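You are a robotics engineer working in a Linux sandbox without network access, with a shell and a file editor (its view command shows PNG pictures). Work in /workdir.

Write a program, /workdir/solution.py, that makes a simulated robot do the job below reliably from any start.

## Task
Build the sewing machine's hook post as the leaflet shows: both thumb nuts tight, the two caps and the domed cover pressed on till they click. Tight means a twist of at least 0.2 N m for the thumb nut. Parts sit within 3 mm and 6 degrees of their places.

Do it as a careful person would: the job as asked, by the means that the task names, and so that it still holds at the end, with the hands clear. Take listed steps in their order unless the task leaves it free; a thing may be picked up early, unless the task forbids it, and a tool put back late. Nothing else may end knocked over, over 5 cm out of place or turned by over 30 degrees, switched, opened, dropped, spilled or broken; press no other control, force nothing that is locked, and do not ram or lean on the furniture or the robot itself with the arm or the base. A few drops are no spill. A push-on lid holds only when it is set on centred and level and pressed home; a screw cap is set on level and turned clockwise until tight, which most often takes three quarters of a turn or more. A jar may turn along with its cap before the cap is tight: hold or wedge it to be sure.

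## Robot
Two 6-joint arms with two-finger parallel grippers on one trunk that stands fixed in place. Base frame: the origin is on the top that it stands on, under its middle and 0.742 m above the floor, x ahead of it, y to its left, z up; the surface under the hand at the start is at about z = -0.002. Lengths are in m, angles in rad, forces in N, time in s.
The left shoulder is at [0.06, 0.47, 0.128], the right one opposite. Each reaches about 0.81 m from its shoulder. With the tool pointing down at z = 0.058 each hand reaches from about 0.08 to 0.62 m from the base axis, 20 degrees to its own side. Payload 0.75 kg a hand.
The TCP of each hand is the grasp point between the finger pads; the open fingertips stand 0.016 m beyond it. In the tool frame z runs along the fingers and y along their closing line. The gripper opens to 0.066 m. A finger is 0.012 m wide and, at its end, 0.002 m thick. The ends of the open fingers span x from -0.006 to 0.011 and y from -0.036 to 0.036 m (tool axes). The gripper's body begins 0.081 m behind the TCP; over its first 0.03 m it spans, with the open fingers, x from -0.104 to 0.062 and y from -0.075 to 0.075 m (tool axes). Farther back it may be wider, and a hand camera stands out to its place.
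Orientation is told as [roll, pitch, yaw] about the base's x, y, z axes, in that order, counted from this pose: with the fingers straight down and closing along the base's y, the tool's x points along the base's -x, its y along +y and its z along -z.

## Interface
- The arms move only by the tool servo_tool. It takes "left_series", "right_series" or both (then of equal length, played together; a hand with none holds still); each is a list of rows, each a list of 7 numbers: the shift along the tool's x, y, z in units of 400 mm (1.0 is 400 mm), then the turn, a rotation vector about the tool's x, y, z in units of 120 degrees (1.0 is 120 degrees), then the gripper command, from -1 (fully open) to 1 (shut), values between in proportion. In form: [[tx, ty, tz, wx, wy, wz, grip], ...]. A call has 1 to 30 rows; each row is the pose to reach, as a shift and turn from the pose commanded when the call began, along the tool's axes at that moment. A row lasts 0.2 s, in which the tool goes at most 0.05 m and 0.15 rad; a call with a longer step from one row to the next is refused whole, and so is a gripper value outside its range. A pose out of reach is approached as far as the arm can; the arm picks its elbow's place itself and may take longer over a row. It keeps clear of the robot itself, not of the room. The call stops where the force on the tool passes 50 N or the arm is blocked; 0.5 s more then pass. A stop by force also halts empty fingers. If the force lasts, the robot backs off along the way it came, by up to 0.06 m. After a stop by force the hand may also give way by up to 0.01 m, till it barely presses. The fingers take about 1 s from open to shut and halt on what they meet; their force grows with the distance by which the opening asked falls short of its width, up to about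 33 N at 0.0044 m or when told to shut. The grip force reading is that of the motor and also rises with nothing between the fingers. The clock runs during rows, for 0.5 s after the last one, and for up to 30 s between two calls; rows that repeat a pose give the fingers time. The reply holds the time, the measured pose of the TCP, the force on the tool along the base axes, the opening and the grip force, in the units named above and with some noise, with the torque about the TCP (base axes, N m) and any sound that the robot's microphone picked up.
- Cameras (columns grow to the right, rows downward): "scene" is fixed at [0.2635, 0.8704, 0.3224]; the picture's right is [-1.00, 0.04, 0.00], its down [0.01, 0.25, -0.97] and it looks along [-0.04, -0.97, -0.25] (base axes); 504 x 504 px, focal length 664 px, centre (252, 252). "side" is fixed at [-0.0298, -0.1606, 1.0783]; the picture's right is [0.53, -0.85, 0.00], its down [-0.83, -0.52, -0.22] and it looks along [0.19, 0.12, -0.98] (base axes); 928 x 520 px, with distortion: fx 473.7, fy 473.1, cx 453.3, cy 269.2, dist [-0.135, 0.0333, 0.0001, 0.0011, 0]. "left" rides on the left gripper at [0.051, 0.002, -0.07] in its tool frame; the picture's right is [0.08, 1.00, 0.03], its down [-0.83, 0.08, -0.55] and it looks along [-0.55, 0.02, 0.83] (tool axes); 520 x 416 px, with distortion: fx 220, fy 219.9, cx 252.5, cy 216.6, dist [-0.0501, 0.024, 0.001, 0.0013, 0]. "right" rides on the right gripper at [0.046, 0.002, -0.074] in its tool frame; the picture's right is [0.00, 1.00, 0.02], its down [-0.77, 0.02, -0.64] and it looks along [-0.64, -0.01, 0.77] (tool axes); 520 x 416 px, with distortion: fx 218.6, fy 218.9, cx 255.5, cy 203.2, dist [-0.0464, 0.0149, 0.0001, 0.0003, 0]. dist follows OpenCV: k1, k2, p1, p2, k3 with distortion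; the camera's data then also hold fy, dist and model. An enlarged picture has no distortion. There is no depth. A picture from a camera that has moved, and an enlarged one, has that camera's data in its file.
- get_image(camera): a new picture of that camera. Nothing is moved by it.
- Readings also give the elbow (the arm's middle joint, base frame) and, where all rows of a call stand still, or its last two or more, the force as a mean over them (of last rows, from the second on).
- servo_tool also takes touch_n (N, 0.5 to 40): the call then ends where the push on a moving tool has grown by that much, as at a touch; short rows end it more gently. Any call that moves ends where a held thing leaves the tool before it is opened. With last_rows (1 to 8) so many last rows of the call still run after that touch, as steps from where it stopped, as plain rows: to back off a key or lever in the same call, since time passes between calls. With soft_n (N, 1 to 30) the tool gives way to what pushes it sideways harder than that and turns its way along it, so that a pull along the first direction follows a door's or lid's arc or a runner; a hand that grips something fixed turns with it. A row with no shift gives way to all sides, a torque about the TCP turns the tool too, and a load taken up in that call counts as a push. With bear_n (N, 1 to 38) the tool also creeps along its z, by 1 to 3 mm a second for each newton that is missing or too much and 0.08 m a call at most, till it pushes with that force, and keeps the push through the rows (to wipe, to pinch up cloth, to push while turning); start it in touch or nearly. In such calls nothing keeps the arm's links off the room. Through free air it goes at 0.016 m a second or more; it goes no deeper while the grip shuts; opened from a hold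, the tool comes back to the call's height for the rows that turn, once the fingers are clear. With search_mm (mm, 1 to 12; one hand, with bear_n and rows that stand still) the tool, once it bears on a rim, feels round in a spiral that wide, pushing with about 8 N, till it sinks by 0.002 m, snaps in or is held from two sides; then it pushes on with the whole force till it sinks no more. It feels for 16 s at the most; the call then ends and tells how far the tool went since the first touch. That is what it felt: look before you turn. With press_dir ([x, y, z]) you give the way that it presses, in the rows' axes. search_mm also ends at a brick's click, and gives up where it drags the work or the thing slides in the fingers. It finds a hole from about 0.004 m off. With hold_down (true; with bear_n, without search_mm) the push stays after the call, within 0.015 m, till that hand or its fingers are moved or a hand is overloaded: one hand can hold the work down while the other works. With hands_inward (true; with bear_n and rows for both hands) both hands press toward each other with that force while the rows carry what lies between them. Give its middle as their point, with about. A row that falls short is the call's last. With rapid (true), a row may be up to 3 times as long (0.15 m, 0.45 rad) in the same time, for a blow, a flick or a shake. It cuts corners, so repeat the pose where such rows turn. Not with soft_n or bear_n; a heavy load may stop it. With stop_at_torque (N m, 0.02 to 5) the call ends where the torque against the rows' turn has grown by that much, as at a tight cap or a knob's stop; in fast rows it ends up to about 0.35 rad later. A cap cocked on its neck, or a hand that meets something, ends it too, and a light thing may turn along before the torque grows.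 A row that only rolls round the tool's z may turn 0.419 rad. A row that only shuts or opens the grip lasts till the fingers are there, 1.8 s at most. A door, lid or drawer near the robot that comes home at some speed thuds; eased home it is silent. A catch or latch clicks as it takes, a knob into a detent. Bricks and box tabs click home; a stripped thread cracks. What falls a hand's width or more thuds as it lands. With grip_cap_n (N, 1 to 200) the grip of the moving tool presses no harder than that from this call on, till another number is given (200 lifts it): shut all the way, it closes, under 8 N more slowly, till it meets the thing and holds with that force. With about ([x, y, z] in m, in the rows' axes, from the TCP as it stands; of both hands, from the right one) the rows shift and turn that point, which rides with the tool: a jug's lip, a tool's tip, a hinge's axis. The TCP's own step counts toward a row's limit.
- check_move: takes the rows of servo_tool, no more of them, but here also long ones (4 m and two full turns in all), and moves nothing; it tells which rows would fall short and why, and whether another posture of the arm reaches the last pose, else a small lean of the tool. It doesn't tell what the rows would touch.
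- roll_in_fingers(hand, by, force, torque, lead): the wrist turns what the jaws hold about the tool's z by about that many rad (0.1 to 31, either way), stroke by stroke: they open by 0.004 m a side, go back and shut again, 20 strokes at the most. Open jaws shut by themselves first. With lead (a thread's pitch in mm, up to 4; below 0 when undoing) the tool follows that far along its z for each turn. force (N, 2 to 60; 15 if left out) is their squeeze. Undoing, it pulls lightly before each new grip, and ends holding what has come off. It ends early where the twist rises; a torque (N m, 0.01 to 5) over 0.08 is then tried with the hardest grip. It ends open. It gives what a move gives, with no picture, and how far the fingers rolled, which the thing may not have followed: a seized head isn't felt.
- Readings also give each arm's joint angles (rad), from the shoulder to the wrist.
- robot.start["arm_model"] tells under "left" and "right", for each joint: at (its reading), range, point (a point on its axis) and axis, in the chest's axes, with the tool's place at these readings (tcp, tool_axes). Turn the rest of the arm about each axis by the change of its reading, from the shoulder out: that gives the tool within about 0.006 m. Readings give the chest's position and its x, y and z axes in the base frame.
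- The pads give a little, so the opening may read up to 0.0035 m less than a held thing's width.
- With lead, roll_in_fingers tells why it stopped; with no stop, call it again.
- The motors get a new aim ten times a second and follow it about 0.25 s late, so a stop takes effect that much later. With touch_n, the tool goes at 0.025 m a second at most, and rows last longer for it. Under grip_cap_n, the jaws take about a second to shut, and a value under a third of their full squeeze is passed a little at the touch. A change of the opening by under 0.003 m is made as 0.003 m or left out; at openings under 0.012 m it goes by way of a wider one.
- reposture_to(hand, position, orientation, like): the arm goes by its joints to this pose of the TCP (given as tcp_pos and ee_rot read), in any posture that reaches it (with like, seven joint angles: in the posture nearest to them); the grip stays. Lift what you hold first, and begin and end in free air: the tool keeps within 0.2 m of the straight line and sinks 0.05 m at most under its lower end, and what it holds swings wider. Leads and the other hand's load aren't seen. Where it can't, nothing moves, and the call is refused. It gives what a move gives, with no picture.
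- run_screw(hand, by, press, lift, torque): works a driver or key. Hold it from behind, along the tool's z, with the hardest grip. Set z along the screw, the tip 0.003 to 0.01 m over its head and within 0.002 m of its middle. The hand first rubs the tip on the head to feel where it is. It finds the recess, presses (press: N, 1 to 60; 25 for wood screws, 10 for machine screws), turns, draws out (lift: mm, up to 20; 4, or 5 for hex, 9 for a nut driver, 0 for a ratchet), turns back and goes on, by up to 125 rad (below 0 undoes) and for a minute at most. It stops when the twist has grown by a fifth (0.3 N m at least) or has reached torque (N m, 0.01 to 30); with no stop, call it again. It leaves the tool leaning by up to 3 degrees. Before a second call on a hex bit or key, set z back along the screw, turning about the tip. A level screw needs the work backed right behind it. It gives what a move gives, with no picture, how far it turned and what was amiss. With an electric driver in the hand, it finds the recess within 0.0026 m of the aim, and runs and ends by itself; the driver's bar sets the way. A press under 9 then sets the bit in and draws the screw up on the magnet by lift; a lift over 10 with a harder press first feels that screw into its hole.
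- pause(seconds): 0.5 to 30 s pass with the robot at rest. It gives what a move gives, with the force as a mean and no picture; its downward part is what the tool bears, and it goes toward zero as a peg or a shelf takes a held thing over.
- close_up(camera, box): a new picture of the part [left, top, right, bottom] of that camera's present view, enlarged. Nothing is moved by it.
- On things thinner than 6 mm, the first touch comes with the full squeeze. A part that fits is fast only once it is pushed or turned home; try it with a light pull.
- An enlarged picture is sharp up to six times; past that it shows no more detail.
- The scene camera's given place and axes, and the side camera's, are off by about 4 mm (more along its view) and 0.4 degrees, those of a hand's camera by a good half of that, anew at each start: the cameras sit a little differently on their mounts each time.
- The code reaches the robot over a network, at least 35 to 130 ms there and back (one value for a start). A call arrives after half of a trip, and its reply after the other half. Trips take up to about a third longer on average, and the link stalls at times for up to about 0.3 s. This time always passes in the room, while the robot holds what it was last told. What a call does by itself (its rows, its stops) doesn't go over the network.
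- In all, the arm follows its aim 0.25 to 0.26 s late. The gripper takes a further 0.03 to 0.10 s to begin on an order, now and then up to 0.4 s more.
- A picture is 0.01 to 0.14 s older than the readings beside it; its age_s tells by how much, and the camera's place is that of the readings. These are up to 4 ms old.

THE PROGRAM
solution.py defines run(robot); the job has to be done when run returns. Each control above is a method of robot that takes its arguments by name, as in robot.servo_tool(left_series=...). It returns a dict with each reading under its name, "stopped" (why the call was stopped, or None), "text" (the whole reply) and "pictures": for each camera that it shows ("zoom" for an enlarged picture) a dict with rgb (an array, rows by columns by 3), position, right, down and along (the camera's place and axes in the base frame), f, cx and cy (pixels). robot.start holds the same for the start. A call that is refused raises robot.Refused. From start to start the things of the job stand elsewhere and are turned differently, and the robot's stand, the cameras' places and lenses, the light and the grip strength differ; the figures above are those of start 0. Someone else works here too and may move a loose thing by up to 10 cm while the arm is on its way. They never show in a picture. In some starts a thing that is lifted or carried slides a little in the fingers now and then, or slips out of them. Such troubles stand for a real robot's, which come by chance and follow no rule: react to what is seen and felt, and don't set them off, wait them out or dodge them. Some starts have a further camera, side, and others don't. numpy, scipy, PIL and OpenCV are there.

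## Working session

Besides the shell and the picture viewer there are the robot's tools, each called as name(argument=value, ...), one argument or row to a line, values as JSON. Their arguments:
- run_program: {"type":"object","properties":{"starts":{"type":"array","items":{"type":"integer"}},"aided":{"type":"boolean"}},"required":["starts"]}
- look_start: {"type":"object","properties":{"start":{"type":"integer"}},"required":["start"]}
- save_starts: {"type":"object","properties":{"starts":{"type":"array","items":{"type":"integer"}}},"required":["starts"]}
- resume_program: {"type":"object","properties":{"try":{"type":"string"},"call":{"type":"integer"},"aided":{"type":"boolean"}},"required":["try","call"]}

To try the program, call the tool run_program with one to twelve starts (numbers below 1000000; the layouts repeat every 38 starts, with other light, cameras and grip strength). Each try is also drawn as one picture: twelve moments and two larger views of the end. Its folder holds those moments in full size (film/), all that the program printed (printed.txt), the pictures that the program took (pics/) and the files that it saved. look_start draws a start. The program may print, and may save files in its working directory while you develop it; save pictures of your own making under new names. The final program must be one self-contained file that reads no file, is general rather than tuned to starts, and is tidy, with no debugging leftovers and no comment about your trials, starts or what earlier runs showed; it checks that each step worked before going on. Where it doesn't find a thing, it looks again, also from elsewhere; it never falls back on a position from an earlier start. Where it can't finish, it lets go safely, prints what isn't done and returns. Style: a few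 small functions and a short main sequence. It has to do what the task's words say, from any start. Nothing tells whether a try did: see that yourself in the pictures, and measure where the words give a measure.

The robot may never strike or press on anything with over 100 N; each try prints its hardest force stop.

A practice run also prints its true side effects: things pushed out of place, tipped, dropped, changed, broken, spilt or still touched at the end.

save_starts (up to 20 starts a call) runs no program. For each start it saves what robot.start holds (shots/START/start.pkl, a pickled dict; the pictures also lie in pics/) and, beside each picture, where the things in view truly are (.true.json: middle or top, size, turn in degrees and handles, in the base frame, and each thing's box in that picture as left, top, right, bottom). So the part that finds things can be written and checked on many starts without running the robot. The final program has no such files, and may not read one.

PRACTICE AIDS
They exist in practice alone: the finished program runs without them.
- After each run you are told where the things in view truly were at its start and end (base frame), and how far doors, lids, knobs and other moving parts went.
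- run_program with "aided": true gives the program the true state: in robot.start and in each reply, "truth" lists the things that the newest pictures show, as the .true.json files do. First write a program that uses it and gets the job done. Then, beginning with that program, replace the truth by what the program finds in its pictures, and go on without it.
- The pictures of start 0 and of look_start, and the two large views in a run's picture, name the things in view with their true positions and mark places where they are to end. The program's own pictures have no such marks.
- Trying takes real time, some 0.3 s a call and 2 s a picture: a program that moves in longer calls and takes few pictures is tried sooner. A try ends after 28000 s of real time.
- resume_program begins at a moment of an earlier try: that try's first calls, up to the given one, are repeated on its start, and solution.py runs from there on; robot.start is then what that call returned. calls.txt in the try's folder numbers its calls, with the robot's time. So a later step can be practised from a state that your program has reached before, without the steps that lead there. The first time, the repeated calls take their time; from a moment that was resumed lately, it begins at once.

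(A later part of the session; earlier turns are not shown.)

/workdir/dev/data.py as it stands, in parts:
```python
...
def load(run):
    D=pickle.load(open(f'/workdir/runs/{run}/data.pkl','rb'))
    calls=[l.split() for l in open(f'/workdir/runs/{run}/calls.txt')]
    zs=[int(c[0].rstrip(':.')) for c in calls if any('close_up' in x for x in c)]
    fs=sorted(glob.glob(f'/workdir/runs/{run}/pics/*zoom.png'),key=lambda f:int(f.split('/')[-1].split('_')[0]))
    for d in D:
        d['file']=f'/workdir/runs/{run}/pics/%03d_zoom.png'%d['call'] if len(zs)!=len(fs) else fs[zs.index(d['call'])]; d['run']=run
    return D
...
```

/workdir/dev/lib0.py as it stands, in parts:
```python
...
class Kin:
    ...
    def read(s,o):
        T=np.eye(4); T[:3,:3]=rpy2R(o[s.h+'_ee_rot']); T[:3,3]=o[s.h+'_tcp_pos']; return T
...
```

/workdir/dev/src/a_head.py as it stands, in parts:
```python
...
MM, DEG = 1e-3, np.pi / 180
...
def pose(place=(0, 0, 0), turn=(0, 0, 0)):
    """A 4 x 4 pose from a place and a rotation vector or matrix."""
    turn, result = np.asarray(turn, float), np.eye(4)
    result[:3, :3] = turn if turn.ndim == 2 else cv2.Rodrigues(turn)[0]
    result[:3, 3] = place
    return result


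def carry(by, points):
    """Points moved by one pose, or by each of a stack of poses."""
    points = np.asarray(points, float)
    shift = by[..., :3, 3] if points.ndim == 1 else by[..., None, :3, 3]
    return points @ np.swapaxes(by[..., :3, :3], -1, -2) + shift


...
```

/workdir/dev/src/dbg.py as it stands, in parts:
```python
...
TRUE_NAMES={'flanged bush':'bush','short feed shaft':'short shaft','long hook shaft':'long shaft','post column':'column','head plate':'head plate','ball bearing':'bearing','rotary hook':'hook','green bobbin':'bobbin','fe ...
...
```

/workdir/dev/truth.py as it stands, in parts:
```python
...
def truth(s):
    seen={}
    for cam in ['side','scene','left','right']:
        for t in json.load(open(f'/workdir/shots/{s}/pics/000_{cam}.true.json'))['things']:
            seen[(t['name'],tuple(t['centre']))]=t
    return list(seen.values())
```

```bash
cd /workdir && cat dev/src/h_survey.py dev/src/j_plan.py dev/src/k_work.py dev/src/dbg.py
```

```text
# ---------------------------------------------------------------- finding the parts

def table_spots(bench):
    """Points all over the bare table."""
    spots = carry(bench.origin, list(itertools.product(np.arange(-0.6, 0.61, 0.03), np.arange(-0.39, 0.37, 0.03), [0.01])))
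    return spots[np.minimum(TRUNK.distance(spots, 0.01), LEAFLET.moved(bench.origin @ pose(0.18 * Y)).distance(spots, 0.01)) > 0]


def best_vantage(bench, arm, spots, worth):
    """The hand pose that shows most of the spots, by their worth, from above and from near."""
    hands = vantages(bench, arm, bench.random.choice(spots, 600, p=worth / worth.sum()), 0.24, 0.44, 35 * DEG)
    if not len(hands):
        raise Trouble("there is nowhere to look from")
    cameras = hands @ arm.mount
    x, y, z = np.moveaxis(carry(inv(cameras), spots), -1, 0)
    seen = (abs(x) < 1.05 * z) & (abs(y) < 0.8 * z)
    seen[seen] = both_fingers(FINGER, WIDE - 8 * MM).thickness(carry(inv(hands), spots)[seen], arm.mount[:3, 3]) < MM
    return hands[((seen * sharpness(cameras[:, None, :3, 3], spots)) @ worth).argmax()]


def sharpness(eye, spots):
    """How well, from 0 to 1, things at the spots can be told from an eye."""
    sight = eye - spots
    return np.clip((0.65 - norm(sight, axis=-1)) / 0.2, 0, 1) * np.clip((unit(sight)[..., 2] - 0.45) / 0.25, 0, 1)


def find_leaflet(bench, views):
    """The leaflet's bulk: its front and sides are the outermost long edges behind the plate."""
    def outermost(starts, run):
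        points = carry(bench.origin, starts[:, None] + np.linspace(0, 1, 40)[:, None] * run).reshape(-1, 3)
        scores = np.zeros(len(starts))
        for view in views:
            seen, strength = view.shows(points, [TRUNK]), np.zeros(len(points))
            if seen.any():
                pixels, along, _ = view.strokes(points[seen], bench.origin[:3, :3] @ run / 40)
                strength[seen] = view.crossings(pixels, along, 3)[1].max(1)
            scores = np.maximum(scores, strength.reshape(-1, 40).sum(1) / (seen.reshape(-1, 40).sum(1) + 10))
        return starts[(scores > 0.5).argmax()]

    front = outermost(np.linspace([-0.14, 0.135, 0], [-0.14, 0.21, 0], 38), 0.28 * X)[1]
    slope = np.array([0, 0.205, 0.283])
    ends = [outermost(np.linspace([0.28 * s, front, 0], [0.14 * s, front, 0], 70), 0.6 * slope) for s in (-1, 1)]
    DBG.log('leaflet', front, ends[0][0], ends[1][0])  #D
    return bulk_of(carry(bench.origin, [end + step for end in ends for step in (-0.01 * Z, slope, slope * Y)]))


def rests(bench, name, fallen=False):
    """The poses, over the origin, in which a thing can be found."""
    shape, result = bench.shape(name), []
    for tilt, lift in [FOUND.get(name, ((0, 0, 0), 0))] + [(tilt, 0) for tilt in FALLEN.get(name, []) if fallen]:
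        rest = pose(turn=np.array(tilt) * DEG)
        corners = carry(rest, shape.corners)
        rest[2, 3] = bench.level + lift * MM * bench.scale - corners[:, 2].min()
        count = 1 if name in ROUND and abs(rest[2, 2]) > 0.99 else int(12 + 260 * np.ptp(corners[:, :2], axis=0).max())
        result += [pose(turn=Z * 2 * np.pi * k / count) @ rest for k in range(count)]
    return result


FOUND = {"long shaft": ((0, 0, 0), 6), "short shaft": ((0, 0, 0), 6), "dome": ((0, 90, 0), 0), "wheel": ((0, 90, 0), 6.3)}
FALLEN = {}
ROUND = ["bush", "long shaft", "short shaft", "nut", "bearing", "hook", "bobbin", "bobbin cap", "wheel", "dome"]


def busy_pixels(bench, view):
    """Pixels, on a coarse grid, with edges where the table should be bare."""
    strength = cv2.dilate(edge_map(view, 3).max(0), np.ones((5, 5)))
    pixels = np.argwhere(strength[2::5, 2::5] > 0.6)[:, ::-1] * 15 + 7
    rays = np.c_[(pixels - view.centre) / view.f, np.ones(len(pixels))] @ view.camera[:3, :3].T
    points = view.eye + rays * (bench.level + 5 * MM - view.eye[2]) / np.minimum(rays[:, 2:], -0.01)
    x, y, _ = carry(inv(bench.origin), points).T
    bare = (abs(x) < 0.62) & (abs(y + 0.02) < 0.39) & (sharpness(view.eye, points) > 0)
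    for shift in np.array([X, -X, Y, -Y]) * 6 * MM:
        bare[bare] = view.shows(points[bare] + shift, [bench.leaflet, TRUNK, *(t.body for t in bench.built + bench.loose)])
    return pixels[bare]


def fit_on_table(view, shape, guess, others=(), blur=4):
    upright = pose(turn=guess[:3, :3])
    match = fit([view], shape.moved(upright), pose(guess[:3, 3]), spread([5, 5, 2], [0.5, 0.5, 5]), others, blur)
    match.pose = match.pose @ upright
    return match


def candidates(bench, view, name, pixels, fallen):
    """The best few matches of one kind of thing around the pixels."""
    shape, guesses, matches = bench.shape(name), [], []
    slack = 5 if np.ptp(shape.corners, axis=0)[:2].max() > 0.1 else 3
    cells = (np.unique(pixels // (30 * slack), axis=0) + 0.5) * 30 * slack
    for rest in rests(bench, name, fallen):
        middle = carry(rest, shape.edges[:, 0].mean(0))
        guesses += [pose(view.hit(cell, middle) - middle) @ rest for cell in cells]
    for _, guess in sweep(view, shape, guesses, 19 * slack, slack, keep=30):
        if len(matches) < 10 and sum(norm((guess - m.pose)[:3, 3]) < 15 * MM for m in matches) < 2:
            matches.append(fit_on_table(view, shape, guess, blur=1.5 * slack))
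    return matches


def tint(view, body):
    """How much lighter and how much redder (logarithms) a body looks than what is around it."""
    outline = cv2.convexHull(view.project(body.corners).astype(np.float32))[:, 0]
    inner = view.project(np.concatenate([0.8 * c + 0.2 * c.mean(0) for sign, _, c in body.solids if sign > 0]))
    outer = outline + 14 * unit(outline - outline.mean(0))
    own, around = (np.median(cv2.remap(view.tone, p[None].astype(np.float32), None, cv2.INTER_LINEAR,
                                       borderMode=cv2.BORDER_REPLICATE)[0], axis=0) for p in (inner, outer))
    ratio = np.log((own + 5) / (around + 5))
    return ratio.mean(), ratio[0] - ratio[2]


# ---------------------------------------------------------------- choosing grasps

LEANS = np.arange(-90, 91, 15) * DEG
ON_EDGE = pose(turn=Y * np.pi / 2)
PAD = np.array([3, 0, 12]) * MM


@dataclass
class Hold:
    """Where the fingers take a part (mm): across what width, how far down, how deep, and how they are turned."""
    width: float
    lowest: float
    depth: float = 4
    turn: tuple = (0, 0, 0)

    def grips(self, scale):
        """Hand poses in the part's frame, leaning about the closing line."""
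        for lean in LEANS:
            height = self.lowest * scale + self.depth * np.cos(lean) + 5 * abs(np.sin(lean))
            yield (pose(turn=np.array(self.turn) * DEG) @ pose(Z * height * MM, turns(Y, lean) @ DOWN)
                   @ pose(np.array([-3, 0, self.depth - 16]) * MM))


def alike(count, middle=None):
    """The turns that leave a part as it is; with a middle height, it may also be turned over."""
    over = [] if middle is None else [pose(2 * middle * MM * Z, X * np.pi)]
    return np.array([pose(turn=Z * 2 * np.pi * k / count) @ flip for flip in [np.eye(4), *over] for k in range(count)])


HANDLING = {
    "bush": (alike(24), [Hold(23, 20)]),
    "long shaft": (alike(24), [Hold(10, 132, 10)]),
    "short shaft": (alike(24), [Hold(10, 114, 10)]),
    "column": (alike(2), [Hold(42, 92, 12)]),
    "nut": (alike(24), [Hold(27, 16)]),
    "head plate": (alike(1), [Hold(42, 8), Hold(42, 8, turn=(0, 0, 180))]),
    "bearing": (alike(24), [Hold(22, 2)]),
    "hook": (alike(24), [Hold(32, 4, 6)]),
    "bobbin": (alike(24), [Hold(25, 5)]),
    "bobbin cap": (alike(24), [Hold(27, 2)]),
    "wheel": (alike(24, 0), [Hold(6, 1, turn=(90, 0, 0)), Hold(26, -1.5)]),
    "needle cap": (alike(2), [Hold(36, 3, 5), Hold(26, 3, 5, turn=(0, 0, 90))]),
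    "dome": (alike(24), [Hold(41.6, 21, 9)]),
}


@dataclass
class Place:
    """Where a part rests, how far it must rise to come free, and how far it may drop into it."""
    pose: np.ndarray
    rise: float = 25 * MM
    drop: float = 0.0


HOVER = 20 * MM


def effort(bench, arm, thing, place, grips, width):
    """How awkward each grip is at a place, for each way round of the part; infinite where it cannot be done."""
    hands = place.pose @ HANDLING[thing.name][0][:, None] @ grips
    joints = arm.solve(np.array([raised(hands, h) for h in np.linspace(place.drop, place.rise + HOVER, 3)]))
    ease = arm.ease(joints).min(0) - np.maximum(abs(np.diff(joints, axis=0)).max((0, -1)) - 0.6, 0)
    fair, result = (ease > 0) & (hands[..., 2, 2] < 0.1), np.full(ease.shape, np.inf)
    if fair.any():
        hands, joints = hands[fair], joints[:, fair]
        room = gaps(arm, joints, bench.obstacles(None, [thing]), width + 10 * MM).min(0)
        sight = unit(carry(hands, arm.mount[:3, 3]) - carry(hands, PAD))
        cost = (np.exp(-ease[fair] / 0.15) + 1.5 * (1 + hands[:, 2, 2]) + np.exp(-room[:, 12:] / (4 * MM)).sum(1) / 4
                + np.exp(-clearance(arm, joints[0], [TRUNK]) / (25 * MM)) + 0.5 * np.exp((sight[:, 2] - 1) / 0.04))
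        for letdown in bench.letdowns:
            cost += 2 * np.exp(-norm((hands - letdown) * [1, 1, 1, 10], axis=(1, 2)) ** 2)
        result[fair] = np.where(room.min(1) > 0.2 * MM, cost, np.inf)
    return result


def plan(bench, thing, goal):
    """The arm, its pose and the width with which to take a thing, and the place to bring it to next."""
    holds = HANDLING[thing.name][1]
    choices = [(arm, np.array(list(hold.grips(bench.scale))), hold.width * MM * bench.scale)
               for arm in bench.arms for hold in holds]

    def efforts(place):
        return np.array([effort(bench, arm, thing, place, *rest) for arm, *rest in choices])

    first, places = efforts(Place(thing.pose)), [goal]
    table, onward = np.array([efforts(goal).min(1)]), np.zeros(1)
    if (first.min(1) + table).min() > 4:
        places += free_places(bench, thing)
        table = np.array([efforts(place).min(1) for place in places])
        hops, onward = (table[:, None] + table).min((2, 3)) + 1, np.r_[0, [np.inf] * (len(places) - 1)]
        for _ in range(3):
            onward = np.minimum(onward, (hops + onward).min(1))
    total = first.min(1) + table + onward[:, None, None]
    where, choice, lean = np.unravel_index(total.argmin(), total.shape)
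    DBG.log('plan', thing.name, total.min(), 'via', where, choices[choice][0].side, choice, 'lean', LEANS[lean] / DEG)  #D
    if np.isinf(total.min()):
        raise Trouble(f"no hand can take the {thing.name}")
    arm, grips, width = choices[choice]
    return arm, thing.pose @ HANDLING[thing.name][0][first[choice, :, lean].argmin()] @ grips[lean], width, places[where]


def free_places(bench, thing):
    """Places on the bare table where a thing can be put down and taken anew."""
    spots = np.array([(x, y, bench.level + 8 * MM) for x in np.arange(0.1, 0.5, 0.02) for y in np.arange(-0.3, 0.31, 0.02)])
    room = np.min([shape.distance(spots, 0.12) for shape in bench.obstacles(None, [thing])[1:]], axis=0)
    room -= 0.1 * abs(spots[:, 1])
    places = []
    for _ in range(3):
        spot = spots[room.argmax()]
        room[norm(spots - spot, axis=1) < 0.12] = -1
        places += [Place(pose(spot - 8 * MM * Z, Z * a * DEG)) for a in range(0, 360 // len(HANDLING[thing.name][0]), 30)]
    others = bench.obstacles(None, [thing])[1:]
    return [p for p in places if min(o.distance(carry(p.pose, thing.shape.balls()[:, :3]), 1.0).min() for o in others) > 12 * MM]


def plan_stroke(bench, nut):
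    """The arm, and its poses, for the longest easy clockwise swing around a nut."""
    grips, options = np.array(list(HANDLING["nut"][1][0].grips(bench.scale))), []
    hands = nut.pose @ alike(24)[:, None] @ grips
    for arm in bench.arms:
        costs, joints = effort(bench, arm, nut, Place(nut.pose, 0), grips, 35 * MM), arm.solve(hands)
        for first, count, lean in itertools.product(range(24), range(3, 11), range(len(grips))):
            run = (first - np.arange(count)) % 24, lean
            if abs(np.diff(joints[run], axis=0)).max() < 0.6:
                options.append((costs[run].max() + 25 / count, arm, hands[run]))
    cost, arm, hands = min(options, key=lambda option: option[0])
    DBG.log('stroke', cost, arm.side, len(hands), np.degrees(np.arccos(-hands[0, 2, 2])))  #D
    if np.isinf(cost):
        raise Trouble("no hand can turn the nut")
    return arm, hands


# ---------------------------------------------------------------- taking and placing

def take(bench, arm, thing, grip, width):
    """Pick a thing up, after a last look at where it is."""
    take_turn(bench, arm)
    hold, others = inv(thing.pose) @ grip, [t.body for t in bench.built + bench.loose if t is not thing]
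    travel(bench, arm, raised(grip, 45 * MM))
    for height in (45 * MM, 22 * MM):
        arm.settle(raised(thing.pose @ hold, height), 4 * MM)
        view = arm.look(thing.body.corners, 25)
        guess = sweep(view, thing.shape, [thing.pose], 90, 4, others)[0][1]
        match = fit([view], thing.shape.moved(pose(turn=guess[:3, :3])), pose(guess[:3, 3]), spread([4, 4, 1.5], [0.4, 0.4, 3 if len(HANDLING[thing.name][0]) < 3 else 0.01]), others)
        match.pose = match.pose @ pose(turn=guess[:3, :3])
        DBG.log('pre', thing.name, match.quality, gap(match.pose, thing.pose) * 1e3); DBG.pic('pre', view, [thing.shape.moved(match.pose)], others); DBG.keep('pre', view, name=thing.name, pose=match.pose, scale=bench.scale)  #D
        if match.quality < 0.4:
            raise Trouble(f"the {thing.name} is not where it was")
        thing.pose = match.pose
    arm.jaws = min(width + 12 * MM, WIDE)
    arm.settle(raised(thing.pose @ hold, 15 * MM), 2 * MM, PAD)
    arm.settle(thing.pose @ hold, 0.8 * MM, PAD, 1.2 * MM)
    arm.set_jaws(0)
    DBG.log('gripped', arm.opening * 1e3, width * 1e3, gap(arm.hand, thing.pose @ hold) * 1e3)  #D
    arm.load, arm.grasp = thing, inv(arm.hand) @ thing.pose
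    arm.grasp[1, 3] = inv(hold)[1, 3]
    arm.slide(raised(arm.hand, 50 * MM), 8 * MM)
    see_load(bench, arm, arm.look(carry(arm.hand @ arm.grasp, thing.shape.corners), 20))


def see_load(bench, arm, view, others=()):
    """Measure how the load sits between the fingers."""
    if arm.opening < 1.5 * MM:
        raise Trouble(f"the {arm.load.name} has left the fingers")
    shape = arm.load.shape.moved(pose(-PAD) @ arm.grasp)
    match = fit([view], shape, arm.hand @ pose(PAD), spread([1.5, 0.5, 1.5], [1, 3, 1]), others, blur=10)
    DBG.log('load', match.quality, gap(inv(arm.hand @ pose(PAD)) @ match.pose, np.eye(4)) * 1e3); DBG.pic('load', view, [shape.moved(match.pose), *others]); DBG.keep('load', view, name=arm.load.name, hand=arm.hand, grasp=arm.grasp, scale=bench.scale, built=[(t.name, t.pose) for t in bench.built])  #D
    arm.grasp = inv(arm.hand) @ match.pose @ pose(-PAD) @ arm.grasp


def align(bench, arm, body):
    """Correct the hand's pose, and that of its load, by a picture of the work around a body."""
    held = [arm.load.shape.moved(arm.hand @ arm.grasp)] if arm.load else []
    corners = np.concatenate([shape.corners for shape in [body, *held]])
    view = arm.look(corners, 45)
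    work = sum((t.body for t in bench.built[1:]), bench.built[0].body)
    pivot = pose([*body.corners.mean(0)[:2], body.corners[:, 2].min()])
    match = fit([view], work.moved(inv(pivot)), pivot, spread(1.5, 0.4), held or [body], blur=10)
    DBG.log('align', match.quality, gap(match.pose, pivot) * 1e3)  #D
    if match.quality > 0.4:
        arm.fix = pivot @ inv(match.pose) @ arm.fix
        view.camera = arm.hand @ arm.mount
    if held:
        see_load(bench, arm, view, [work])
    return view, work


def sink(arm, tip, target, push, home=lambda left: False):
    """Lower a frame that rides with the hand, circling a little, until it is home or bears with the given force."""
    phases, wrist = np.arange(1, 9) / 8, pose(-arm.links[2] * Z)
    circle = np.c_[np.cos(8 * phases), np.sin(8 * phases), 0 * phases] * np.sin(np.pi * phases)[:, None]
    free, level, wound = arm.lag, (arm.hand @ tip)[2, 3], 0.0
    for _ in range(45):
        now = arm.hand @ tip
        left = now[2, 3] - target[2, 3]
        DBG.log('  sink', gap(target, now) * 1e3, arm.force, arm.reply[arm.side + '_ft_torque'], arm.lag * 1e3)  #D
        if arm.force[2] > push or left < -4 * MM or home(left):
            break
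        more = max(now[2, 3] - level - 3 * MM, 0) - wound
        wound += more
        step = 0.6 * gap(arm.trimmed(raised(target, left) @ inv(tip), tip[:3, 3]) @ tip, now) + more * arm.give(tip[:3, 3])
        step[2] = -3 * MM - min(wound / 3, 4 * MM)
        level += step[2]
        if not arm.send([nudge(now, step * share) @ inv(tip) @ wrist @ pose(turn=0.008 * (wound > 0) * turn) @ inv(wrist)
                         for share, turn in zip(phases, circle)]):
            break
    left = (arm.hand @ tip - target)[2, 3]
    if wound:
        arm.send([arm.hand] * 6, lag=free)
        DBG.log('  relaxed', gap(target, arm.hand @ tip) * 1e3, arm.force)  #D
    return left


def put(bench, arm, place, gate, push=12):
    """Bring the load over its place and let it down into it."""
    thing, clicks = arm.load, arm.clicks
    ways = effort(bench, arm, thing, Place(place.pose, place.rise, place.drop + 6 * MM), inv(arm.grasp)[None], arm.opening)
    if np.isinf(ways.min()):
        raise Trouble(f"the {thing.name} sits badly in the fingers")
    target = place.pose @ HANDLING[thing.name][0][ways.argmin()]
    body = thing.shape.moved(target)
    travel(bench, arm, raised(target @ inv(arm.grasp), place.rise + HOVER))
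    align(bench, arm, body)
    arm.settle(raised(target @ inv(arm.grasp), place.rise + 10 * MM), 2 * MM, arm.grasp[:3, 3])
    for _ in range(3):
        arm.settle(raised(target @ inv(arm.grasp), gate + 8 * MM), 2 * MM, arm.grasp[:3, 3])
        align(bench, arm, body)
        arm.settle(raised(target @ inv(arm.grasp), gate + 3 * MM), 0.6 * MM, arm.grasp[:3, 3])
        left = sink(arm, arm.grasp, target, min(push + 10 * _, 38), lambda left: arm.clicks > clicks)
        DBG.log('left', left * 1e3)  #D
        align(bench, arm, body)
        left = (arm.hand @ arm.grasp - target)[2, 3]
        DBG.log('left', left * 1e3); DBG.shot('put', target[:3, 3])  #D
        if left < place.drop + 1.5 * MM:
            return target
    raise Trouble(f"the {thing.name} does not go in")


def let_go(arm, rise):
    """Open the fingers a little and lift the hand off."""
    arm.load.pose = arm.hand @ arm.grasp
    arm.set_jaws(arm.opening + 11 * MM)
    arm.load = None
    arm.slide(raised(arm.hand, rise), 8 * MM)
    arm.set_jaws(WIDE)


class _Debug:
    def __init__(s): s.t0=time.time(); s.n=0; s.calls=0; s.data=[]; s.moves=[]; s.truth=None; s.sim=0; s.verbose=False
    def wrap(s,robot):
        np.set_printoptions(precision=2,suppress=True,linewidth=200)
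        class W:
            start=robot.start; Refused=robot.Refused
            def __getattr__(w,name):
                def f(**k):
                    s.calls+=1; o=getattr(robot,name)(**k)
                    s.truth=o.get('truth') or s.truth; s.sim=o.get('time_s',s.sim); return o
                return f
        s.truth=robot.start.get('truth'); s.robot=W(); s.f=open('log.txt','w'); return s.robot
    def log(s,*a):
        print('[%d %.0fs %.0fr]'%(s.calls,s.sim,time.time()-s.t0),*[('%.4g'%x if isinstance(x,float) else x) for x in a],file=s.f,flush=True)
    def call(s,arm,n,opt):
        o=arm.reply; s.moves.append(dict(call=s.calls,side=arm.side,n=n,aim=arm.solve(arm.aim),q=arm.solve(arm.read),F=arm.force,T=o[arm.side+'_ft_torque'],fn=[f.name for f in traceback.extract_stack()][-5:-1])); extra=[l for l in o['text'].split('\n') if not l.startswith(('time_s','left_','right_','chest','left joints','right joints'))]
        if extra or s.verbose: s.log('   ',arm.side[0],n,opt or '',(arm.hand[:3,3]*1e3).round(1),'F',arm.force,'T',o[arm.side+'_ft_torque'],'w',arm.opening*1e3,o[arm.side+'_grip_force'],*extra)
    def pic(s,tag,view,shapes=(),others=()):
        cv2.imwrite('v%04d_%s.jpg'%(s.calls,tag.replace(' ','_')),overlay(view,list(shapes),others),[1,90])
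    def keep(s,tag,view,**k):
        s.data.append(dict(tag=tag,call=s.calls,f=view.f,cx=view.centre[0]+.5,cy=view.centre[1]+.5,camera=view.camera,screens=[x.moved(view.camera).solids for x in view.screens],**k))
    def dump(s): pickle.dump(s.data,open('data.pkl','wb')); pickle.dump(s.moves,open('moves.pkl','wb'))
    def shot(s,tag,P,k=6,cams=('scene','side')):
        for cam in cams:
            p=s.robot.start['pictures'].get(cam)
            if p is None: continue
            d=np.array(P)-p['position']; x,y=d@p['right']/(d@p['along']),d@p['down']/(d@p['along']); r=x*x+y*y
            if 'dist' in p: m=1+p['dist'][0]*r+p['dist'][1]*r*r; x*=m; y*=m
            H,W=p['rgb'].shape[:2]; u=np.clip(x*p['f']+p['cx'],W/2/k,W-W/2/k); v=np.clip(y*p['f']+p['cy'],H/2/k,H-H/2/k)
            z=s.robot.close_up(camera=cam,box=[int(u-W/2/k),int(v-H/2/k),int(u+W/2/k),int(v+H/2/k)])['pictures']['zoom']
            im=z['rgb'][...,::-1]; c=max(0,(im.shape[1]-520)//2)
            cv2.imwrite('v%04d_%s_%s.jpg'%(s.calls,tag.replace(' ','_'),cam),(255*(im[:,c:c+520]/255.)**.7).astype(np.uint8),[1,90])
DBG=_Debug()
TRUE_NAMES={'flanged bush':'bush','short feed shaft':'short shaft','long hook shaft':'long shaft','post column':'column','head plate':'head plate','ball bearing':'bearing','rotary hook':'hook','green bobbin':'bobbin','feed wheel':'wheel','thumb nut':'nut','bobbin cap':'bobbin cap','needle plate cap':'needle cap','domed cover':'dome','shaft block':'shaft block','slotted block':'wheel block'}
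def from_truth(bench,truth):
    T={}
    for t in truth:
        n=TRUE_NAMES.get(t['name'])
        if n and 'block' not in n:
            sh=bench.shape(n); c=sh.corners; R=turns(Z,t['yaw']*DEG)@(turns(Y,np.pi/2) if n in('dome','wheel') else np.eye(3))
            bench.loose.append(Thing(n,sh,pose(t['centre']-R@(c.min(0)+c.max(0))/2,R))); T[n]=bench.loose[-1].pose
    a,b=T['long shaft'][:3,3],T['short shaft'][:3,3]
    bench.loose.append(Thing('shaft block',bench.shape('shaft block'),pose([*((a+b)/2)[:2],bench.level],Z*np.arctan2(*(a-b)[1::-1]))))
    bench.loose.append(Thing('wheel block',bench.shape('wheel block'),pose([*T['wheel'][:2,3],bench.level],T['wheel'][:3,:3]@turns(Y,-np.pi/2))))
    bench.unseen=[]
    c=[t for t in truth if t['name']=='post column'][0]; DBG.log('true scale',c['size'][0]/.194,'level',c['foot_top_z'][0])
def save_state(bench,k):
    th=lambda L:[(t.name,t.pose) for t in L]
    pickle.dump(dict(k=k,calls=DBG.calls,scale=bench.scale,origin=bench.origin,built=th(bench.built),loose=th(bench.loose),leaflet=bench.leaflet and bench.leaflet.solids,
        arms=[{n:getattr(a,n) for n in('errors','mount','seen_mount','given_mount','shoulder','links','limits')}|dict(lens=dict(a.lens,rgb=a.lens['rgb'][...,:0])) for a in bench.arms]),open('state_%02d_%d.pkl'%(k,DBG.calls),'wb'))
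def load_state(robot,f):
    S=pickle.load(open(f,'rb')); bench=object.__new__(Bench); bench.arms=[]
    for side,d in zip(('left','right'),S['arms']):
        a=object.__new__(Arm); a.__dict__.update(d,robot=robot,side=side,clicks=0,fix=np.eye(4),jaws=WIDE,load=None,grasp=None); a.note(robot.start); a.aim=a.read; bench.arms.append(a)
    bench.__dict__.update(random=np.random.default_rng(0),scale=S['scale'],origin=S['origin'],leaflet=S['leaflet'] and Shape(np.zeros((0,4,3)),S['leaflet']),unseen=[],sightings=[],letdowns=[])
    bench.built,bench.loose=([Thing(n,bench.shape(n),p) for n,p in S[k]] for k in('built','loose')); DBG.calls=S['calls']
    return bench,S['k']
RESUME=None
```

```bash
cd /workdir && for f in m_build m_nut m_survey t_det build off data ed truth montage; do echo "=== $f"; cat dev/$f.py; done; cat dev/lg; ls runs | tail -30
```

```text
=== m_build
STEPS = [("bush", 19, 11, 18, 18, 2), ("bush", -19, 11, 18, 18, 2), ("long shaft", 19, 14, 24, 24, 0), ("short shaft", -19, 14, 24, 24, 0),
         ("column", 0, 29, 140, 20, 0), ("nut", 82, 36.4, 13, 13, 12), ("nut", -82, 36.4, 13, 13, 12), ("head plate", 0, 138, 30.5, 30.5, 0),
         ("bearing", 19, 154, 14.5, 14.5, 3.5), ("hook", 19, 161.5, 7, 7, 0), ("bobbin", 19, 172.5, 16, 16, 3.5), ("bobbin cap", 19, 183.5, 5, 5, 2),
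         ("wheel", -22, 170, 11, 11, 1), ("needle cap", -22, 168, 15, 15, 2), ("dome", 19, 154, 38.5, 38.5, 3)]
def run(robot):
    robot=DBG.wrap(robot); first=0
    try:
        if RESUME: bench,first=load_state(robot,RESUME)
        else: bench=Bench(robot); calibrate(bench); from_truth(bench,robot.start['truth'])
        for i,(name,x,z,rise,gate,drop) in list(enumerate(STEPS))[first:]:
            save_state(bench,i)
            if name=='nut': continue
            k=MM*bench.scale; goal=Place(bench.origin@pose([x*k,0,z*k])@(ON_EDGE if name=='wheel' else np.eye(4)),rise*k,drop*k)
            thing=[t for t in bench.loose if t.name==name][0]
            for _ in range(3):
                arm,grip,width,place=plan(bench,thing,goal)
                take(bench,arm,thing,grip,width)
                target=put(bench,arm,place,gate*k if place is goal else 0,36 if place is goal and name in('bobbin cap','needle cap','dome') else 12)
                let_go(arm,50*MM); thing.pose=target
                if place is goal: break
            view,work=align(bench,arm,thing.body); m=fit([view],thing.shape,thing.pose,spread([.3,.3,3],1.5),[work],blur=10)
            DBG.log('CHECK',name,m.quality,gap(m.pose,thing.pose)*1e3); DBG.pic('check',view,[thing.shape.moved(m.pose),work])
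            bench.loose.remove(thing); bench.built.append(thing)
    except Exception: DBG.log(traceback.format_exc())
    DBG.dump()
=== m_nut
def run(robot):
    robot=DBG.wrap(robot); first=0
    try:
        bench,first=load_state(robot,RESUME)
        k=MM*bench.scale; target=bench.origin@pose([-82*k,0,36.4*k])
        thing=[t for t in bench.loose if t.name=='nut'][0]; thing.pose=target
        arm,hands=plan_stroke(bench,thing); arm.set_jaws(45*MM)
        travel(bench,arm,raised(hands[0],25*MM)); h=-1*MM
        for s in range(6):
            view,work=align(bench,arm,thing.body); m=fit([view],thing.shape,raised(target,h),spread([.5,.5,3],[1.5,1.5,.01]),[work],blur=10)
            DBG.log('CHECK',m.quality,gap(m.pose,thing.pose)*1e3,[(t['yaw'],t['centre'][2]) for t in DBG.truth if 'nut' in t['name']][:1]); DBG.pic('check',view,[thing.shape.moved(m.pose),work])
            arm.settle(raised(hands[0],h),1.5*MM,PAD); free=arm.lag; arm.set_jaws(0); T=[]; L=[]
            for a in range(10,91,10):
                arm.send([target@pose(turn=-Z*a*DEG)@inv(target)@hands[0]]*2,lag=free); T.append(arm.reply[arm.side+'_ft_torque'][2]); L.append(arm.lag[5]*1e3)
            DBG.log('Tz',[int(t*100) for t in T],'lag6',[int(l) for l in L])
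            arm.send([arm.hand]*2,lag=free); arm.set_jaws(45*MM)
            arm.send(raised(hands[::-1],h+3*MM),lag=free)
    except Exception: DBG.log(traceback.format_exc())
    DBG.dump()
=== m_survey
def run(robot):
    robot=DBG.wrap(robot)
    try:
        bench=Bench(robot); calibrate(bench); save_state(bench,0)
        spots=table_spots(bench); worth=np.where(carry(inv(bench.origin),spots)[:,1]>.2,.3,1.); TR={}
        for i in range(6):
            arm=max(bench.arms,key=lambda a:worth@(spots[:,1]*a.shoulder[1]>0)*(1.7 if norm(a.hand[:3,3]-a.shoulder-[.2,0,.16])>.04 else 1))
            take_turn(bench,arm); travel(bench,arm,best_vantage(bench,arm,spots,worth))
            view=arm.look_around()
            own=Shape(np.zeros((0,4,3)),arm.bulk().solids[:2]); other=[a.bulk() for a in bench.arms if a is not arm][0]
            seen=view.shows(spots,[own,other,TRUNK,LEAFLET.moved(bench.origin@pose(.17*Y))])*sharpness(view.eye,spots)
            worth*=1-.9*seen; DBG.log('view',arm.side,seen.sum(),worth.sum(),len(spots))
            cv2.imwrite('pano%d.png'%i,view.rgb[...,::-1]); DBG.keep('pano',view,i=i,arms=own.solids+other.solids)
            for t in DBG.truth: TR[t['name'],tuple(t['centre'])]=t
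        robot.get_image(camera='scene')
        for t in DBG.truth+robot.start['truth']: TR[t['name'],tuple(t['centre'])]=t
        pickle.dump(list(TR.values()),open('truth.pkl','wb'))
    except Exception: DBG.log(traceback.format_exc())
    DBG.dump()
=== t_det
exec(open('/workdir/dev/off.py').read())
def panos(run):
    for d in pickle.load(open(f'/workdir/runs/{run}/data.pkl','rb')):
        if d['tag']=='pano':
            d['file']=f'/workdir/runs/{run}/pano{d["i"]}.png'; d['screens']=d['screens']+[d['arms']]; yield view_of(d)
def truths(run): return [(TRUE_NAMES[t['name']],np.array(t['centre']),t['yaw']) for t in pickle.load(open(f'/workdir/runs/{run}/truth.pkl','rb')) if t['name'] in TRUE_NAMES]
if __name__=='__main__':
  for n in sys.argv[1:]:
    run=f'020_start{n}'; b=state(run,0); V=list(panos(run)); T=truths(run); R=[]
    b.leaflet=find_leaflet(b,V)
    for i,v in enumerate(V):
        t0=time.time(); px=busy_pixels(b,v)
        for name in list(SHAPES)[1:]:
            for m in candidates(b,v,name,px,False):
                th=Thing(name,b.shape(name),m.pose); body=th.body; f=body.facing(v.eye); f[f]=body.thickness(body.edges[f,0],v.eye)<.5*MM
                share=v.shows(body.edges[f,0],[b.leaflet,TRUNK,b.built[0].body]).mean()
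                near=min(T,key=lambda t:norm(t[1]-th.middle)); own=min([norm(t[1]-th.middle) for t in T if t[0]==name],default=9)
                R.append(dict(run=run,i=i,name=name,pose=m.pose,q=m.quality,L=m.length,share=share,tint=tint(v,body),near=near[0],d=norm(near[1]-th.middle),own=own,sharp=sharpness(v.eye,th.middle)))
        print(run,i,len(px),'%.1fs'%(time.time()-t0),end='; ',flush=True); v.maps={}
    pickle.dump(R,open(f'/workdir/tmp/det{n}.pkl','wb')); print()
=== build
import sys,glob,re
# usage: build.py main.py [final]
fs=sorted(f for f in glob.glob('/workdir/dev/src/[a-y]_*.py'))
final=sys.argv[2:]==['final']
src=''.join(open(f).read() for f in fs[:1]+([] if final else ['/workdir/dev/src/dbg.py'])+fs[1:]+[sys.argv[1]])
if final: src=re.sub(r'\n{4,}','\n\n\n',''.join(l for l in src.splitlines(True) if not l.rstrip().endswith('#D')))
if sys.argv[2:] and not final: f=glob.glob('/workdir/runs/%s/state_%02d_*.pkl'%(sys.argv[2],int(sys.argv[3])))[0]; print(f); src=src.replace('RESUME=None','RESUME=%r'%f)
compile(src,'solution.py','exec'); open('/workdir/solution.py','w').write(src); print(len(src.splitlines()),'lines')
=== off
"""offline: exec this; bench=state(run,k)"""
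import glob,sys
for f in ['a_head','dbg']+[p.split('/')[-1][:-3] for p in sorted(glob.glob('/workdir/dev/src/[b-y]_*.py'))]: exec(compile(open(f'/workdir/dev/src/{f}.py').read(),f,'exec'))
exec(open('/workdir/dev/data.py').read()); sys.path.insert(0,'/workdir/dev')
from montage import montage
np.set_printoptions(precision=2,suppress=True,linewidth=200); DBG.f=sys.stdout; DBG.pic=lambda *a,**k:0
class Fake:
    def __init__(s,n): s.start=pickle.load(open(f'/workdir/shots/{n%38}/start.pkl','rb'))
def state(run,k): return load_state(Fake(int(run.split('start')[1])),glob.glob(f'/workdir/runs/{run}/state_{k:02d}_*.pkl')[0])[0]
=== data
import pickle,glob
def load(run):
    D=pickle.load(open(f'/workdir/runs/{run}/data.pkl','rb'))
    calls=[l.split() for l in open(f'/workdir/runs/{run}/calls.txt')]
    zs=[int(c[0].rstrip(':.')) for c in calls if any('close_up' in x for x in c)]
    fs=sorted(glob.glob(f'/workdir/runs/{run}/pics/*zoom.png'),key=lambda f:int(f.split('/')[-1].split('_')[0]))
    for d in D:
        d['file']=f'/workdir/runs/{run}/pics/%03d_zoom.png'%d['call'] if len(zs)!=len(fs) else fs[zs.index(d['call'])]; d['run']=run
    return D
def view_of(d):
    return View(dict(d,rgb=cv2.imread(d['file'])[...,::-1].copy()),d['camera'],[Shape(np.zeros((0,4,3)),s) for s in d['screens']])
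def show(d): return (255*(cv2.imread(d['file'])/255.)**.7).astype(np.uint8)
=== ed
def sub(f,a,b,n=1):
    f=f if '/' in f else '/workdir/dev/src/'+f+'.py'
    s=open(f).read(); assert s.count(a)==n,(f,a,s.count(a)); open(f,'w').write(s.replace(a,b))
def fun(f,name,new):
    """replace a top-level def/class (or an indented def when name starts with spaces) by new text"""
    import re
    f=f if '/' in f else '/workdir/dev/src/'+f+'.py'
    s=open(f).read(); ind=name[:len(name)-len(name.lstrip())]
    m=re.search(r'^%s(def|class) %s\b.*?\n(?=\n+%s\S|\n*\Z)'%(ind,name.strip(),' {0,%d}'%len(ind)),s,re.S|re.M); assert m,name
    open(f,'w').write(s[:m.start()]+new.strip('\n')+'\n'+s[m.end():])
=== truth
import json,pickle,numpy as np
def truth(s):
    seen={}
    for cam in ['side','scene','left','right']:
        for t in json.load(open(f'/workdir/shots/{s}/pics/000_{cam}.true.json'))['things']:
            seen[(t['name'],tuple(t['centre']))]=t
    return list(seen.values())
=== montage
import sys, cv2, numpy as np
def montage(ims, cols, labels=None):
    h=max(i.shape[0] for i in ims); w=max(i.shape[1] for i in ims)
    rows=(len(ims)+cols-1)//cols
    out=np.zeros((rows*h,cols*w,3),np.uint8)
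    for k,i in enumerate(ims):
        if i.ndim==2: i=cv2.cvtColor(i,cv2.COLOR_GRAY2BGR)
        r,c=divmod(k,cols); out[r*h:r*h+i.shape[0],c*w:c*w+i.shape[1]]=i
        if labels: cv2.putText(out,str(labels[k]),(c*w+4,r*h+16),0,0.5,(0,255,255),1)
    return out
if __name__=='__main__':
    out,cols,sc=sys.argv[1],int(sys.argv[2]),float(sys.argv[3])
    import os; fs=[f for f in sys.argv[4:] if os.path.exists(f)]
    ims=[cv2.resize(cv2.imread(f),None,fx=sc,fy=sc,interpolation=cv2.INTER_AREA if sc<1 else cv2.INTER_CUBIC) for f in fs]
    cv2.imwrite(out,montage(ims,cols,['/'.join(f.split('/')[-3:]).replace('/pics','')[:-4] for f in fs]))
#!/bin/bash
# lg RUN from to [grep]
awk -v a=$2 -v b=$3 '{n=substr($1,2)+0; if(n>=a&&n<=b)print}' /workdir/runs/$1/log.txt | grep -E "${4:-.}" | sed -E 's/^\[([0-9]+) [0-9]+s [0-9]+r\]/\1/; s/(\.[0-9])[0-9]([] ])/\1\2/g; s/\[ +/[/g' | tr -s ' ' | cut -c1-${W:-200}
005_start6
006_start6
007_start6
008_start4
008_start6
009_start10
009_start18
009_start36
010_start18
010_start36
011_start18
012_start18
012_start36
012_start4
013_start18
014_start18
015_start18
016_start18
017_start18
018_start18
019_start0
019_start27
020_start1
020_start11
020_start15
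020_start2
020_start27
020_start3
020_start5
020_start7
```

```bash
cd /workdir && cat > dev/t_det2.py <<'EOF'
import pickle,numpy as np,glob
R=sum((pickle.load(open(f,'rb')) for f in sorted(glob.glob('/workdir/tmp/det*.pkl'))),[])
np.set_printoptions(precision=2,suppress=True,linewidth=200)
names=sorted({r['name'] for r in R})
for n in names:
    A=[r for r in R if r['name']==n and r['share']>.7 and r['sharp']>.3]
    T={}
    for r in A:
        if r['own']<.012:
            k=(r['run'],r['i'],tuple((r['pose'][:2,3]/.08).round())); 
            if k not in T or T[k]['q']<r['q']: T[k]=r
    T=list(T.values()); F=[r for r in A if r['own']>.03]
    q=np.array([r['q'] for r in T]); t=np.array([r['tint'] for r in T])
    print(f'{n:12s} true n={len(T)} q',np.percentile(q,[0,10,50,90]),'light',np.percentile(t[:,0],[0,50,100]),'red',np.percentile(t[:,1],[0,50,100]),'L',int(np.median([r['L'] for r in T])))
    best={}
    for r in F:
        k=r['near'] if r['d']<.06 else 'none'
        best[k]=max(best.get(k,0),r['q'])
    print('      false',{k:round(float(v),2) for k,v in sorted(best.items(),key=lambda x:-x[1])[:7]})
EOF
python3 dev/t_det2.py
```

```text
bearing      true n=12 q [0.54 0.55 0.65 0.77] light [-0.82 -0.67 -0.46] red [0.48 0.85 1.36] L 705
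      false {'head plate': 0.61, 'bush': 0.41, 'bobbin cap': 0.38, 'hook': 0.34, 'nut': 0.3, 'bobbin': 0.3, 'none': 0.28}
bobbin       true n=19 q [0.41 0.62 0.7  0.74] light [-0.46 -0.13  0.35] red [-0.08  0.    0.11] L 500
      false {'head plate': 0.78, 'hook': 0.7, 'bobbin cap': 0.57, 'bush': 0.55, 'bearing': 0.52, 'nut': 0.51, 'none': 0.5}
bobbin cap   true n=19 q [0.51 0.61 0.86 0.89] light [-1.27 -1.   -0.54] red [-0.12 -0.07 -0.01] L 257
      false {'nut': 0.89, 'hook': 0.77, 'bobbin': 0.67, 'head plate': 0.61, 'bearing': 0.52, 'bush': 0.49, 'shaft block': 0.44}
bush         true n=31 q [0.26 0.68 0.7  0.77] light [-0.83 -0.63  0.14] red [0.03 0.95 1.17] L 584
      false {'head plate': 0.71, 'bobbin': 0.56, 'bearing': 0.54, 'bobbin cap': 0.48, 'hook': 0.43, 'shaft block': 0.33, 'nut': 0.33}
column       true n=7 q [0.73 0.73 0.76 0.81] light [-0.43 -0.23  0.12] red [0.02 0.05 0.06] L 2584
      false {'none': 0.43, 'column': 0.42, 'long shaft': 0.41, 'short shaft': 0.34, 'shaft block': 0.34, 'nut': 0.31, 'head plate': 0.27}
dome         true n=12 q [0.31 0.38 0.62 0.75] light [-0.47 -0.1   0.17] red [-0.04  0.    0.12] L 526
      false {'head plate': 0.68, 'none': 0.65, 'shaft block': 0.58, 'wheel': 0.58, 'column': 0.58, 'hook': 0.5, 'bush': 0.48}
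head plate   true n=13 q [0.44 0.61 0.72 0.75] light [-0.8  -0.33  0.26] red [-0.36 -0.32 -0.28] L 2077
      false {'head plate': 0.47, 'wheel block': 0.3, 'column': 0.3, 'none': 0.29, 'needle cap': 0.29, 'dome': 0.28, 'shaft block': 0.27}
hook         true n=18 q [0.51 0.56 0.67 0.71] light [-0.38 -0.18  0.02] red [-0.04  0.03  0.07] L 1229
      false {'head plate': 0.66, 'bobbin cap': 0.49, 'nut': 0.42, 'bobbin': 0.38, 'shaft block': 0.33, 'bearing': 0.32, 'none': 0.3}
long shaft   true n=10 q [0.56 0.6  0.73 0.8 ] light [-0.1   0.04  0.41] red [-0.8  -0.48 -0.18] L 781
      false {'short shaft': 0.66, 'none': 0.43, 'long shaft': 0.4, 'column': 0.32, 'wheel': 0.21}
needle cap   true n=15 q [0.69 0.7  0.75 0.83] light [-0.39 -0.09  0.3 ] red [-0.08  0.03  0.08] L 626
      false {'head plate': 0.61, 'dome': 0.51, 'wheel': 0.49, 'wheel block': 0.46, 'column': 0.45, 'none': 0.44, 'bush': 0.37}
nut          true n=30 q [0.53 0.59 0.64 0.74] light [-1.57 -1.23 -0.63] red [-0.11 -0.07  0.01] L 346
      false {'hook': 0.67, 'bobbin cap': 0.59, 'shaft block': 0.53, 'head plate': 0.52, 'bobbin': 0.51, 'bush': 0.45, 'bearing': 0.44}
shaft block  true n=18 q [0.27 0.63 0.82 0.89] light [-0.66 -0.44 -0.21] red [0.2  0.65 0.76] L 1207
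      false {'column': 0.78, 'none': 0.71, 'shaft block': 0.59, 'bush': 0.48, 'hook': 0.44, 'nut': 0.37, 'wheel': 0.34}
short shaft  true n=14 q [0.68 0.7  0.75 0.79] light [-0.98 -0.82 -0.64] red [-0.77 -0.56 -0.27] L 754
      false {'long shaft': 0.74, 'none': 0.43, 'hook': 0.39, 'head plate': 0.37, 'dome': 0.34, 'nut': 0.34, 'column': 0.33}
wheel        true n=2 q [0.66 0.66 0.66 0.66] light [-0.37 -0.3  -0.24] red [0.1  0.28 0.45] L 241
      false {'dome': 0.81, 'none': 0.8, 'head plate': 0.71, 'shaft block': 0.66, 'column': 0.61, 'wheel': 0.57, 'bobbin': 0.56}
wheel block  true n=13 q [0.66 0.69 0.78 0.83] light [-0.46 -0.34 -0.11] red [0.52 0.67 0.83] L 913
      false {'wheel': 0.75, 'none': 0.54, 'column': 0.53, 'head plate': 0.51, 'bush': 0.46, 'wheel block': 0.42, 'shaft block': 0.41}
```

View /workdir/runs/020_start2/pano0.png

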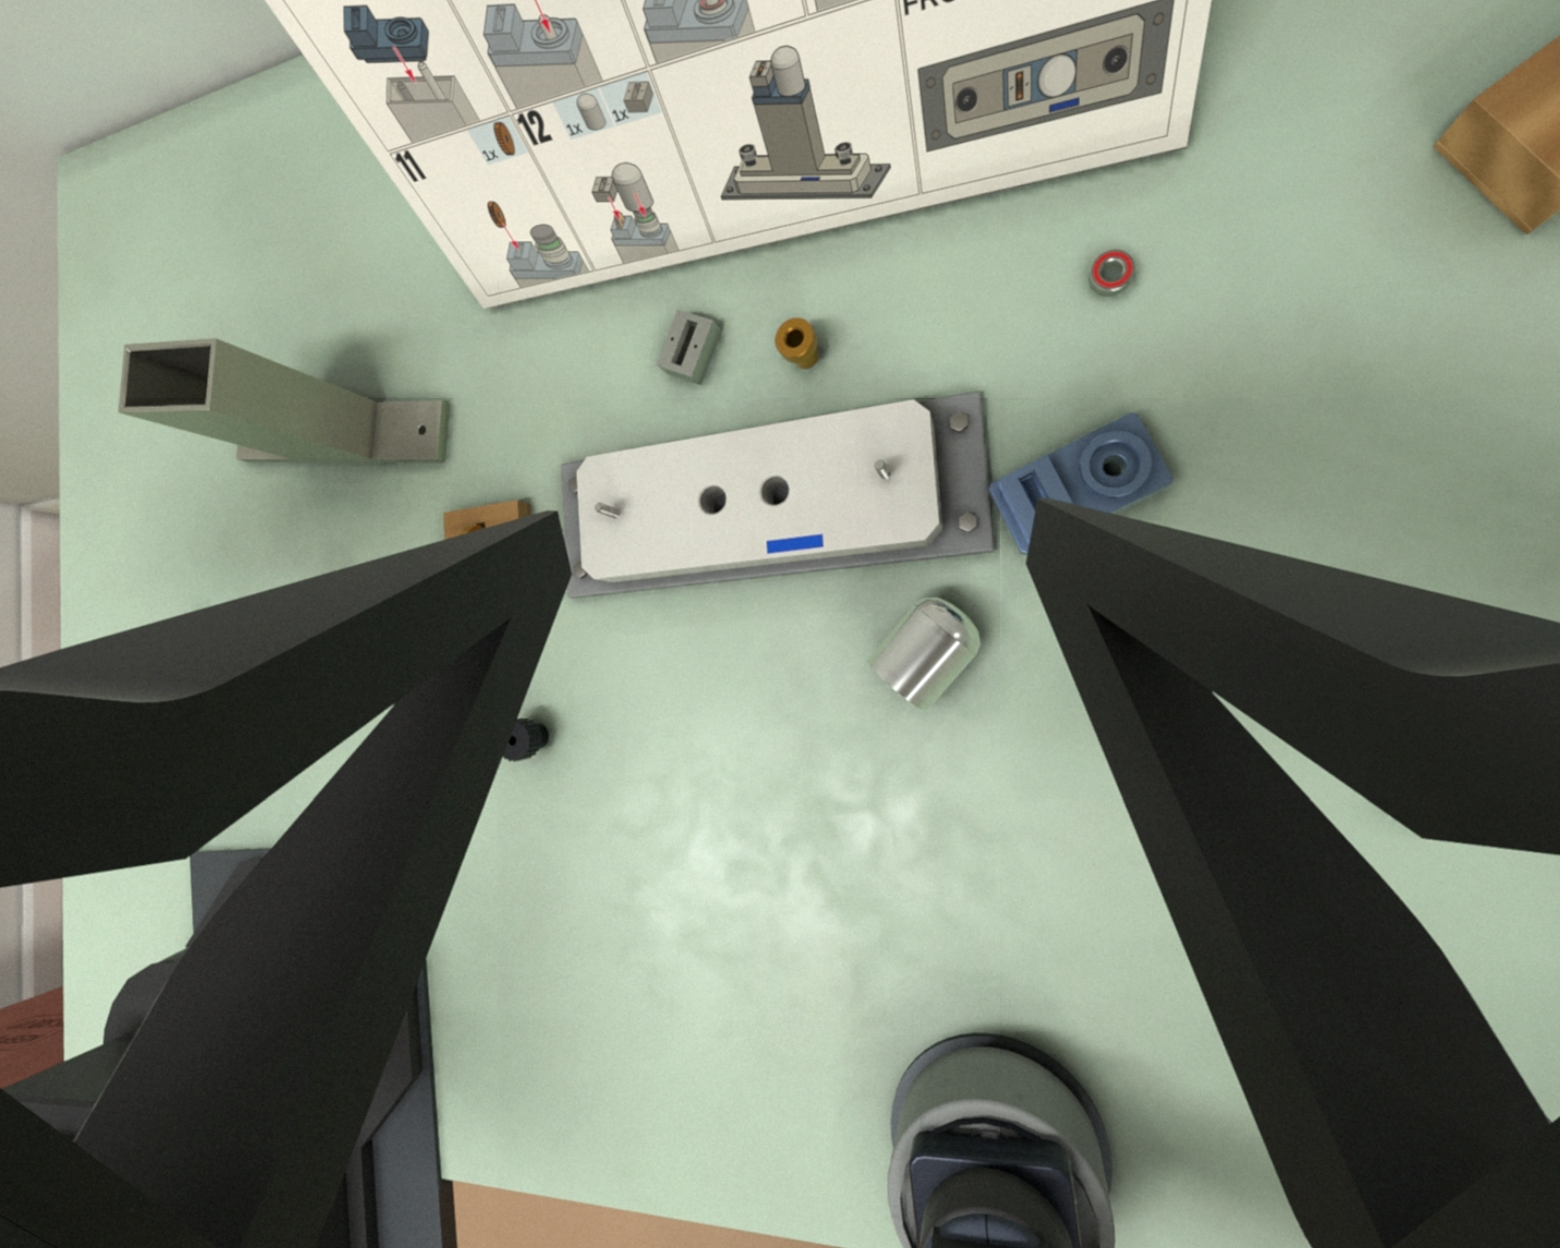

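```bash
cd /workdir && cat > tmp/a.py <<'EOF'
exec(open('/workdir/dev/off.py').read()); from truth import truth
import collections
O=collections.defaultdict(list)
for s in range(38):
    T=truth(s); P=[t for t in T if t['name'] in TRUE_NAMES]
    base=[t for t in T if 'base' in t['name']][0]
    o=pose(base['centre'],Z*base['yaw']*DEG)
    for t in T:
        if t['name'] not in TRUE_NAMES:
            d=min(norm((np.array(t['centre'])-p['centre'])[:2]) for p in P)
            O[t['name']].append((s,d,carry(inv(o),t['centre']),t['size'],t['centre']))
for n,L in O.items():
    print(n,len(L),'size',np.array(L[0][3]),'mind',[(l[0],round(l[1],2)) for l in sorted(L,key=lambda l:l[1])[:3]],'pos',[tuple(np.round(l[4][:2],2).tolist()) for l in L[:5]])
EOF
python3 tmp/a.py | sed 's/np.float64//g' | cut -c1-260
```

```text
Traceback (most recent call last):
  File "/workdir/tmp/a.py", line 6, in <module>
    base=[t for t in T if 'base' in t['name']][0]
         ~~~~~~~~~~~~~~~~~~~~~~~~~~~~~~~~~~~~~^^^
IndexError: list index out of range
```

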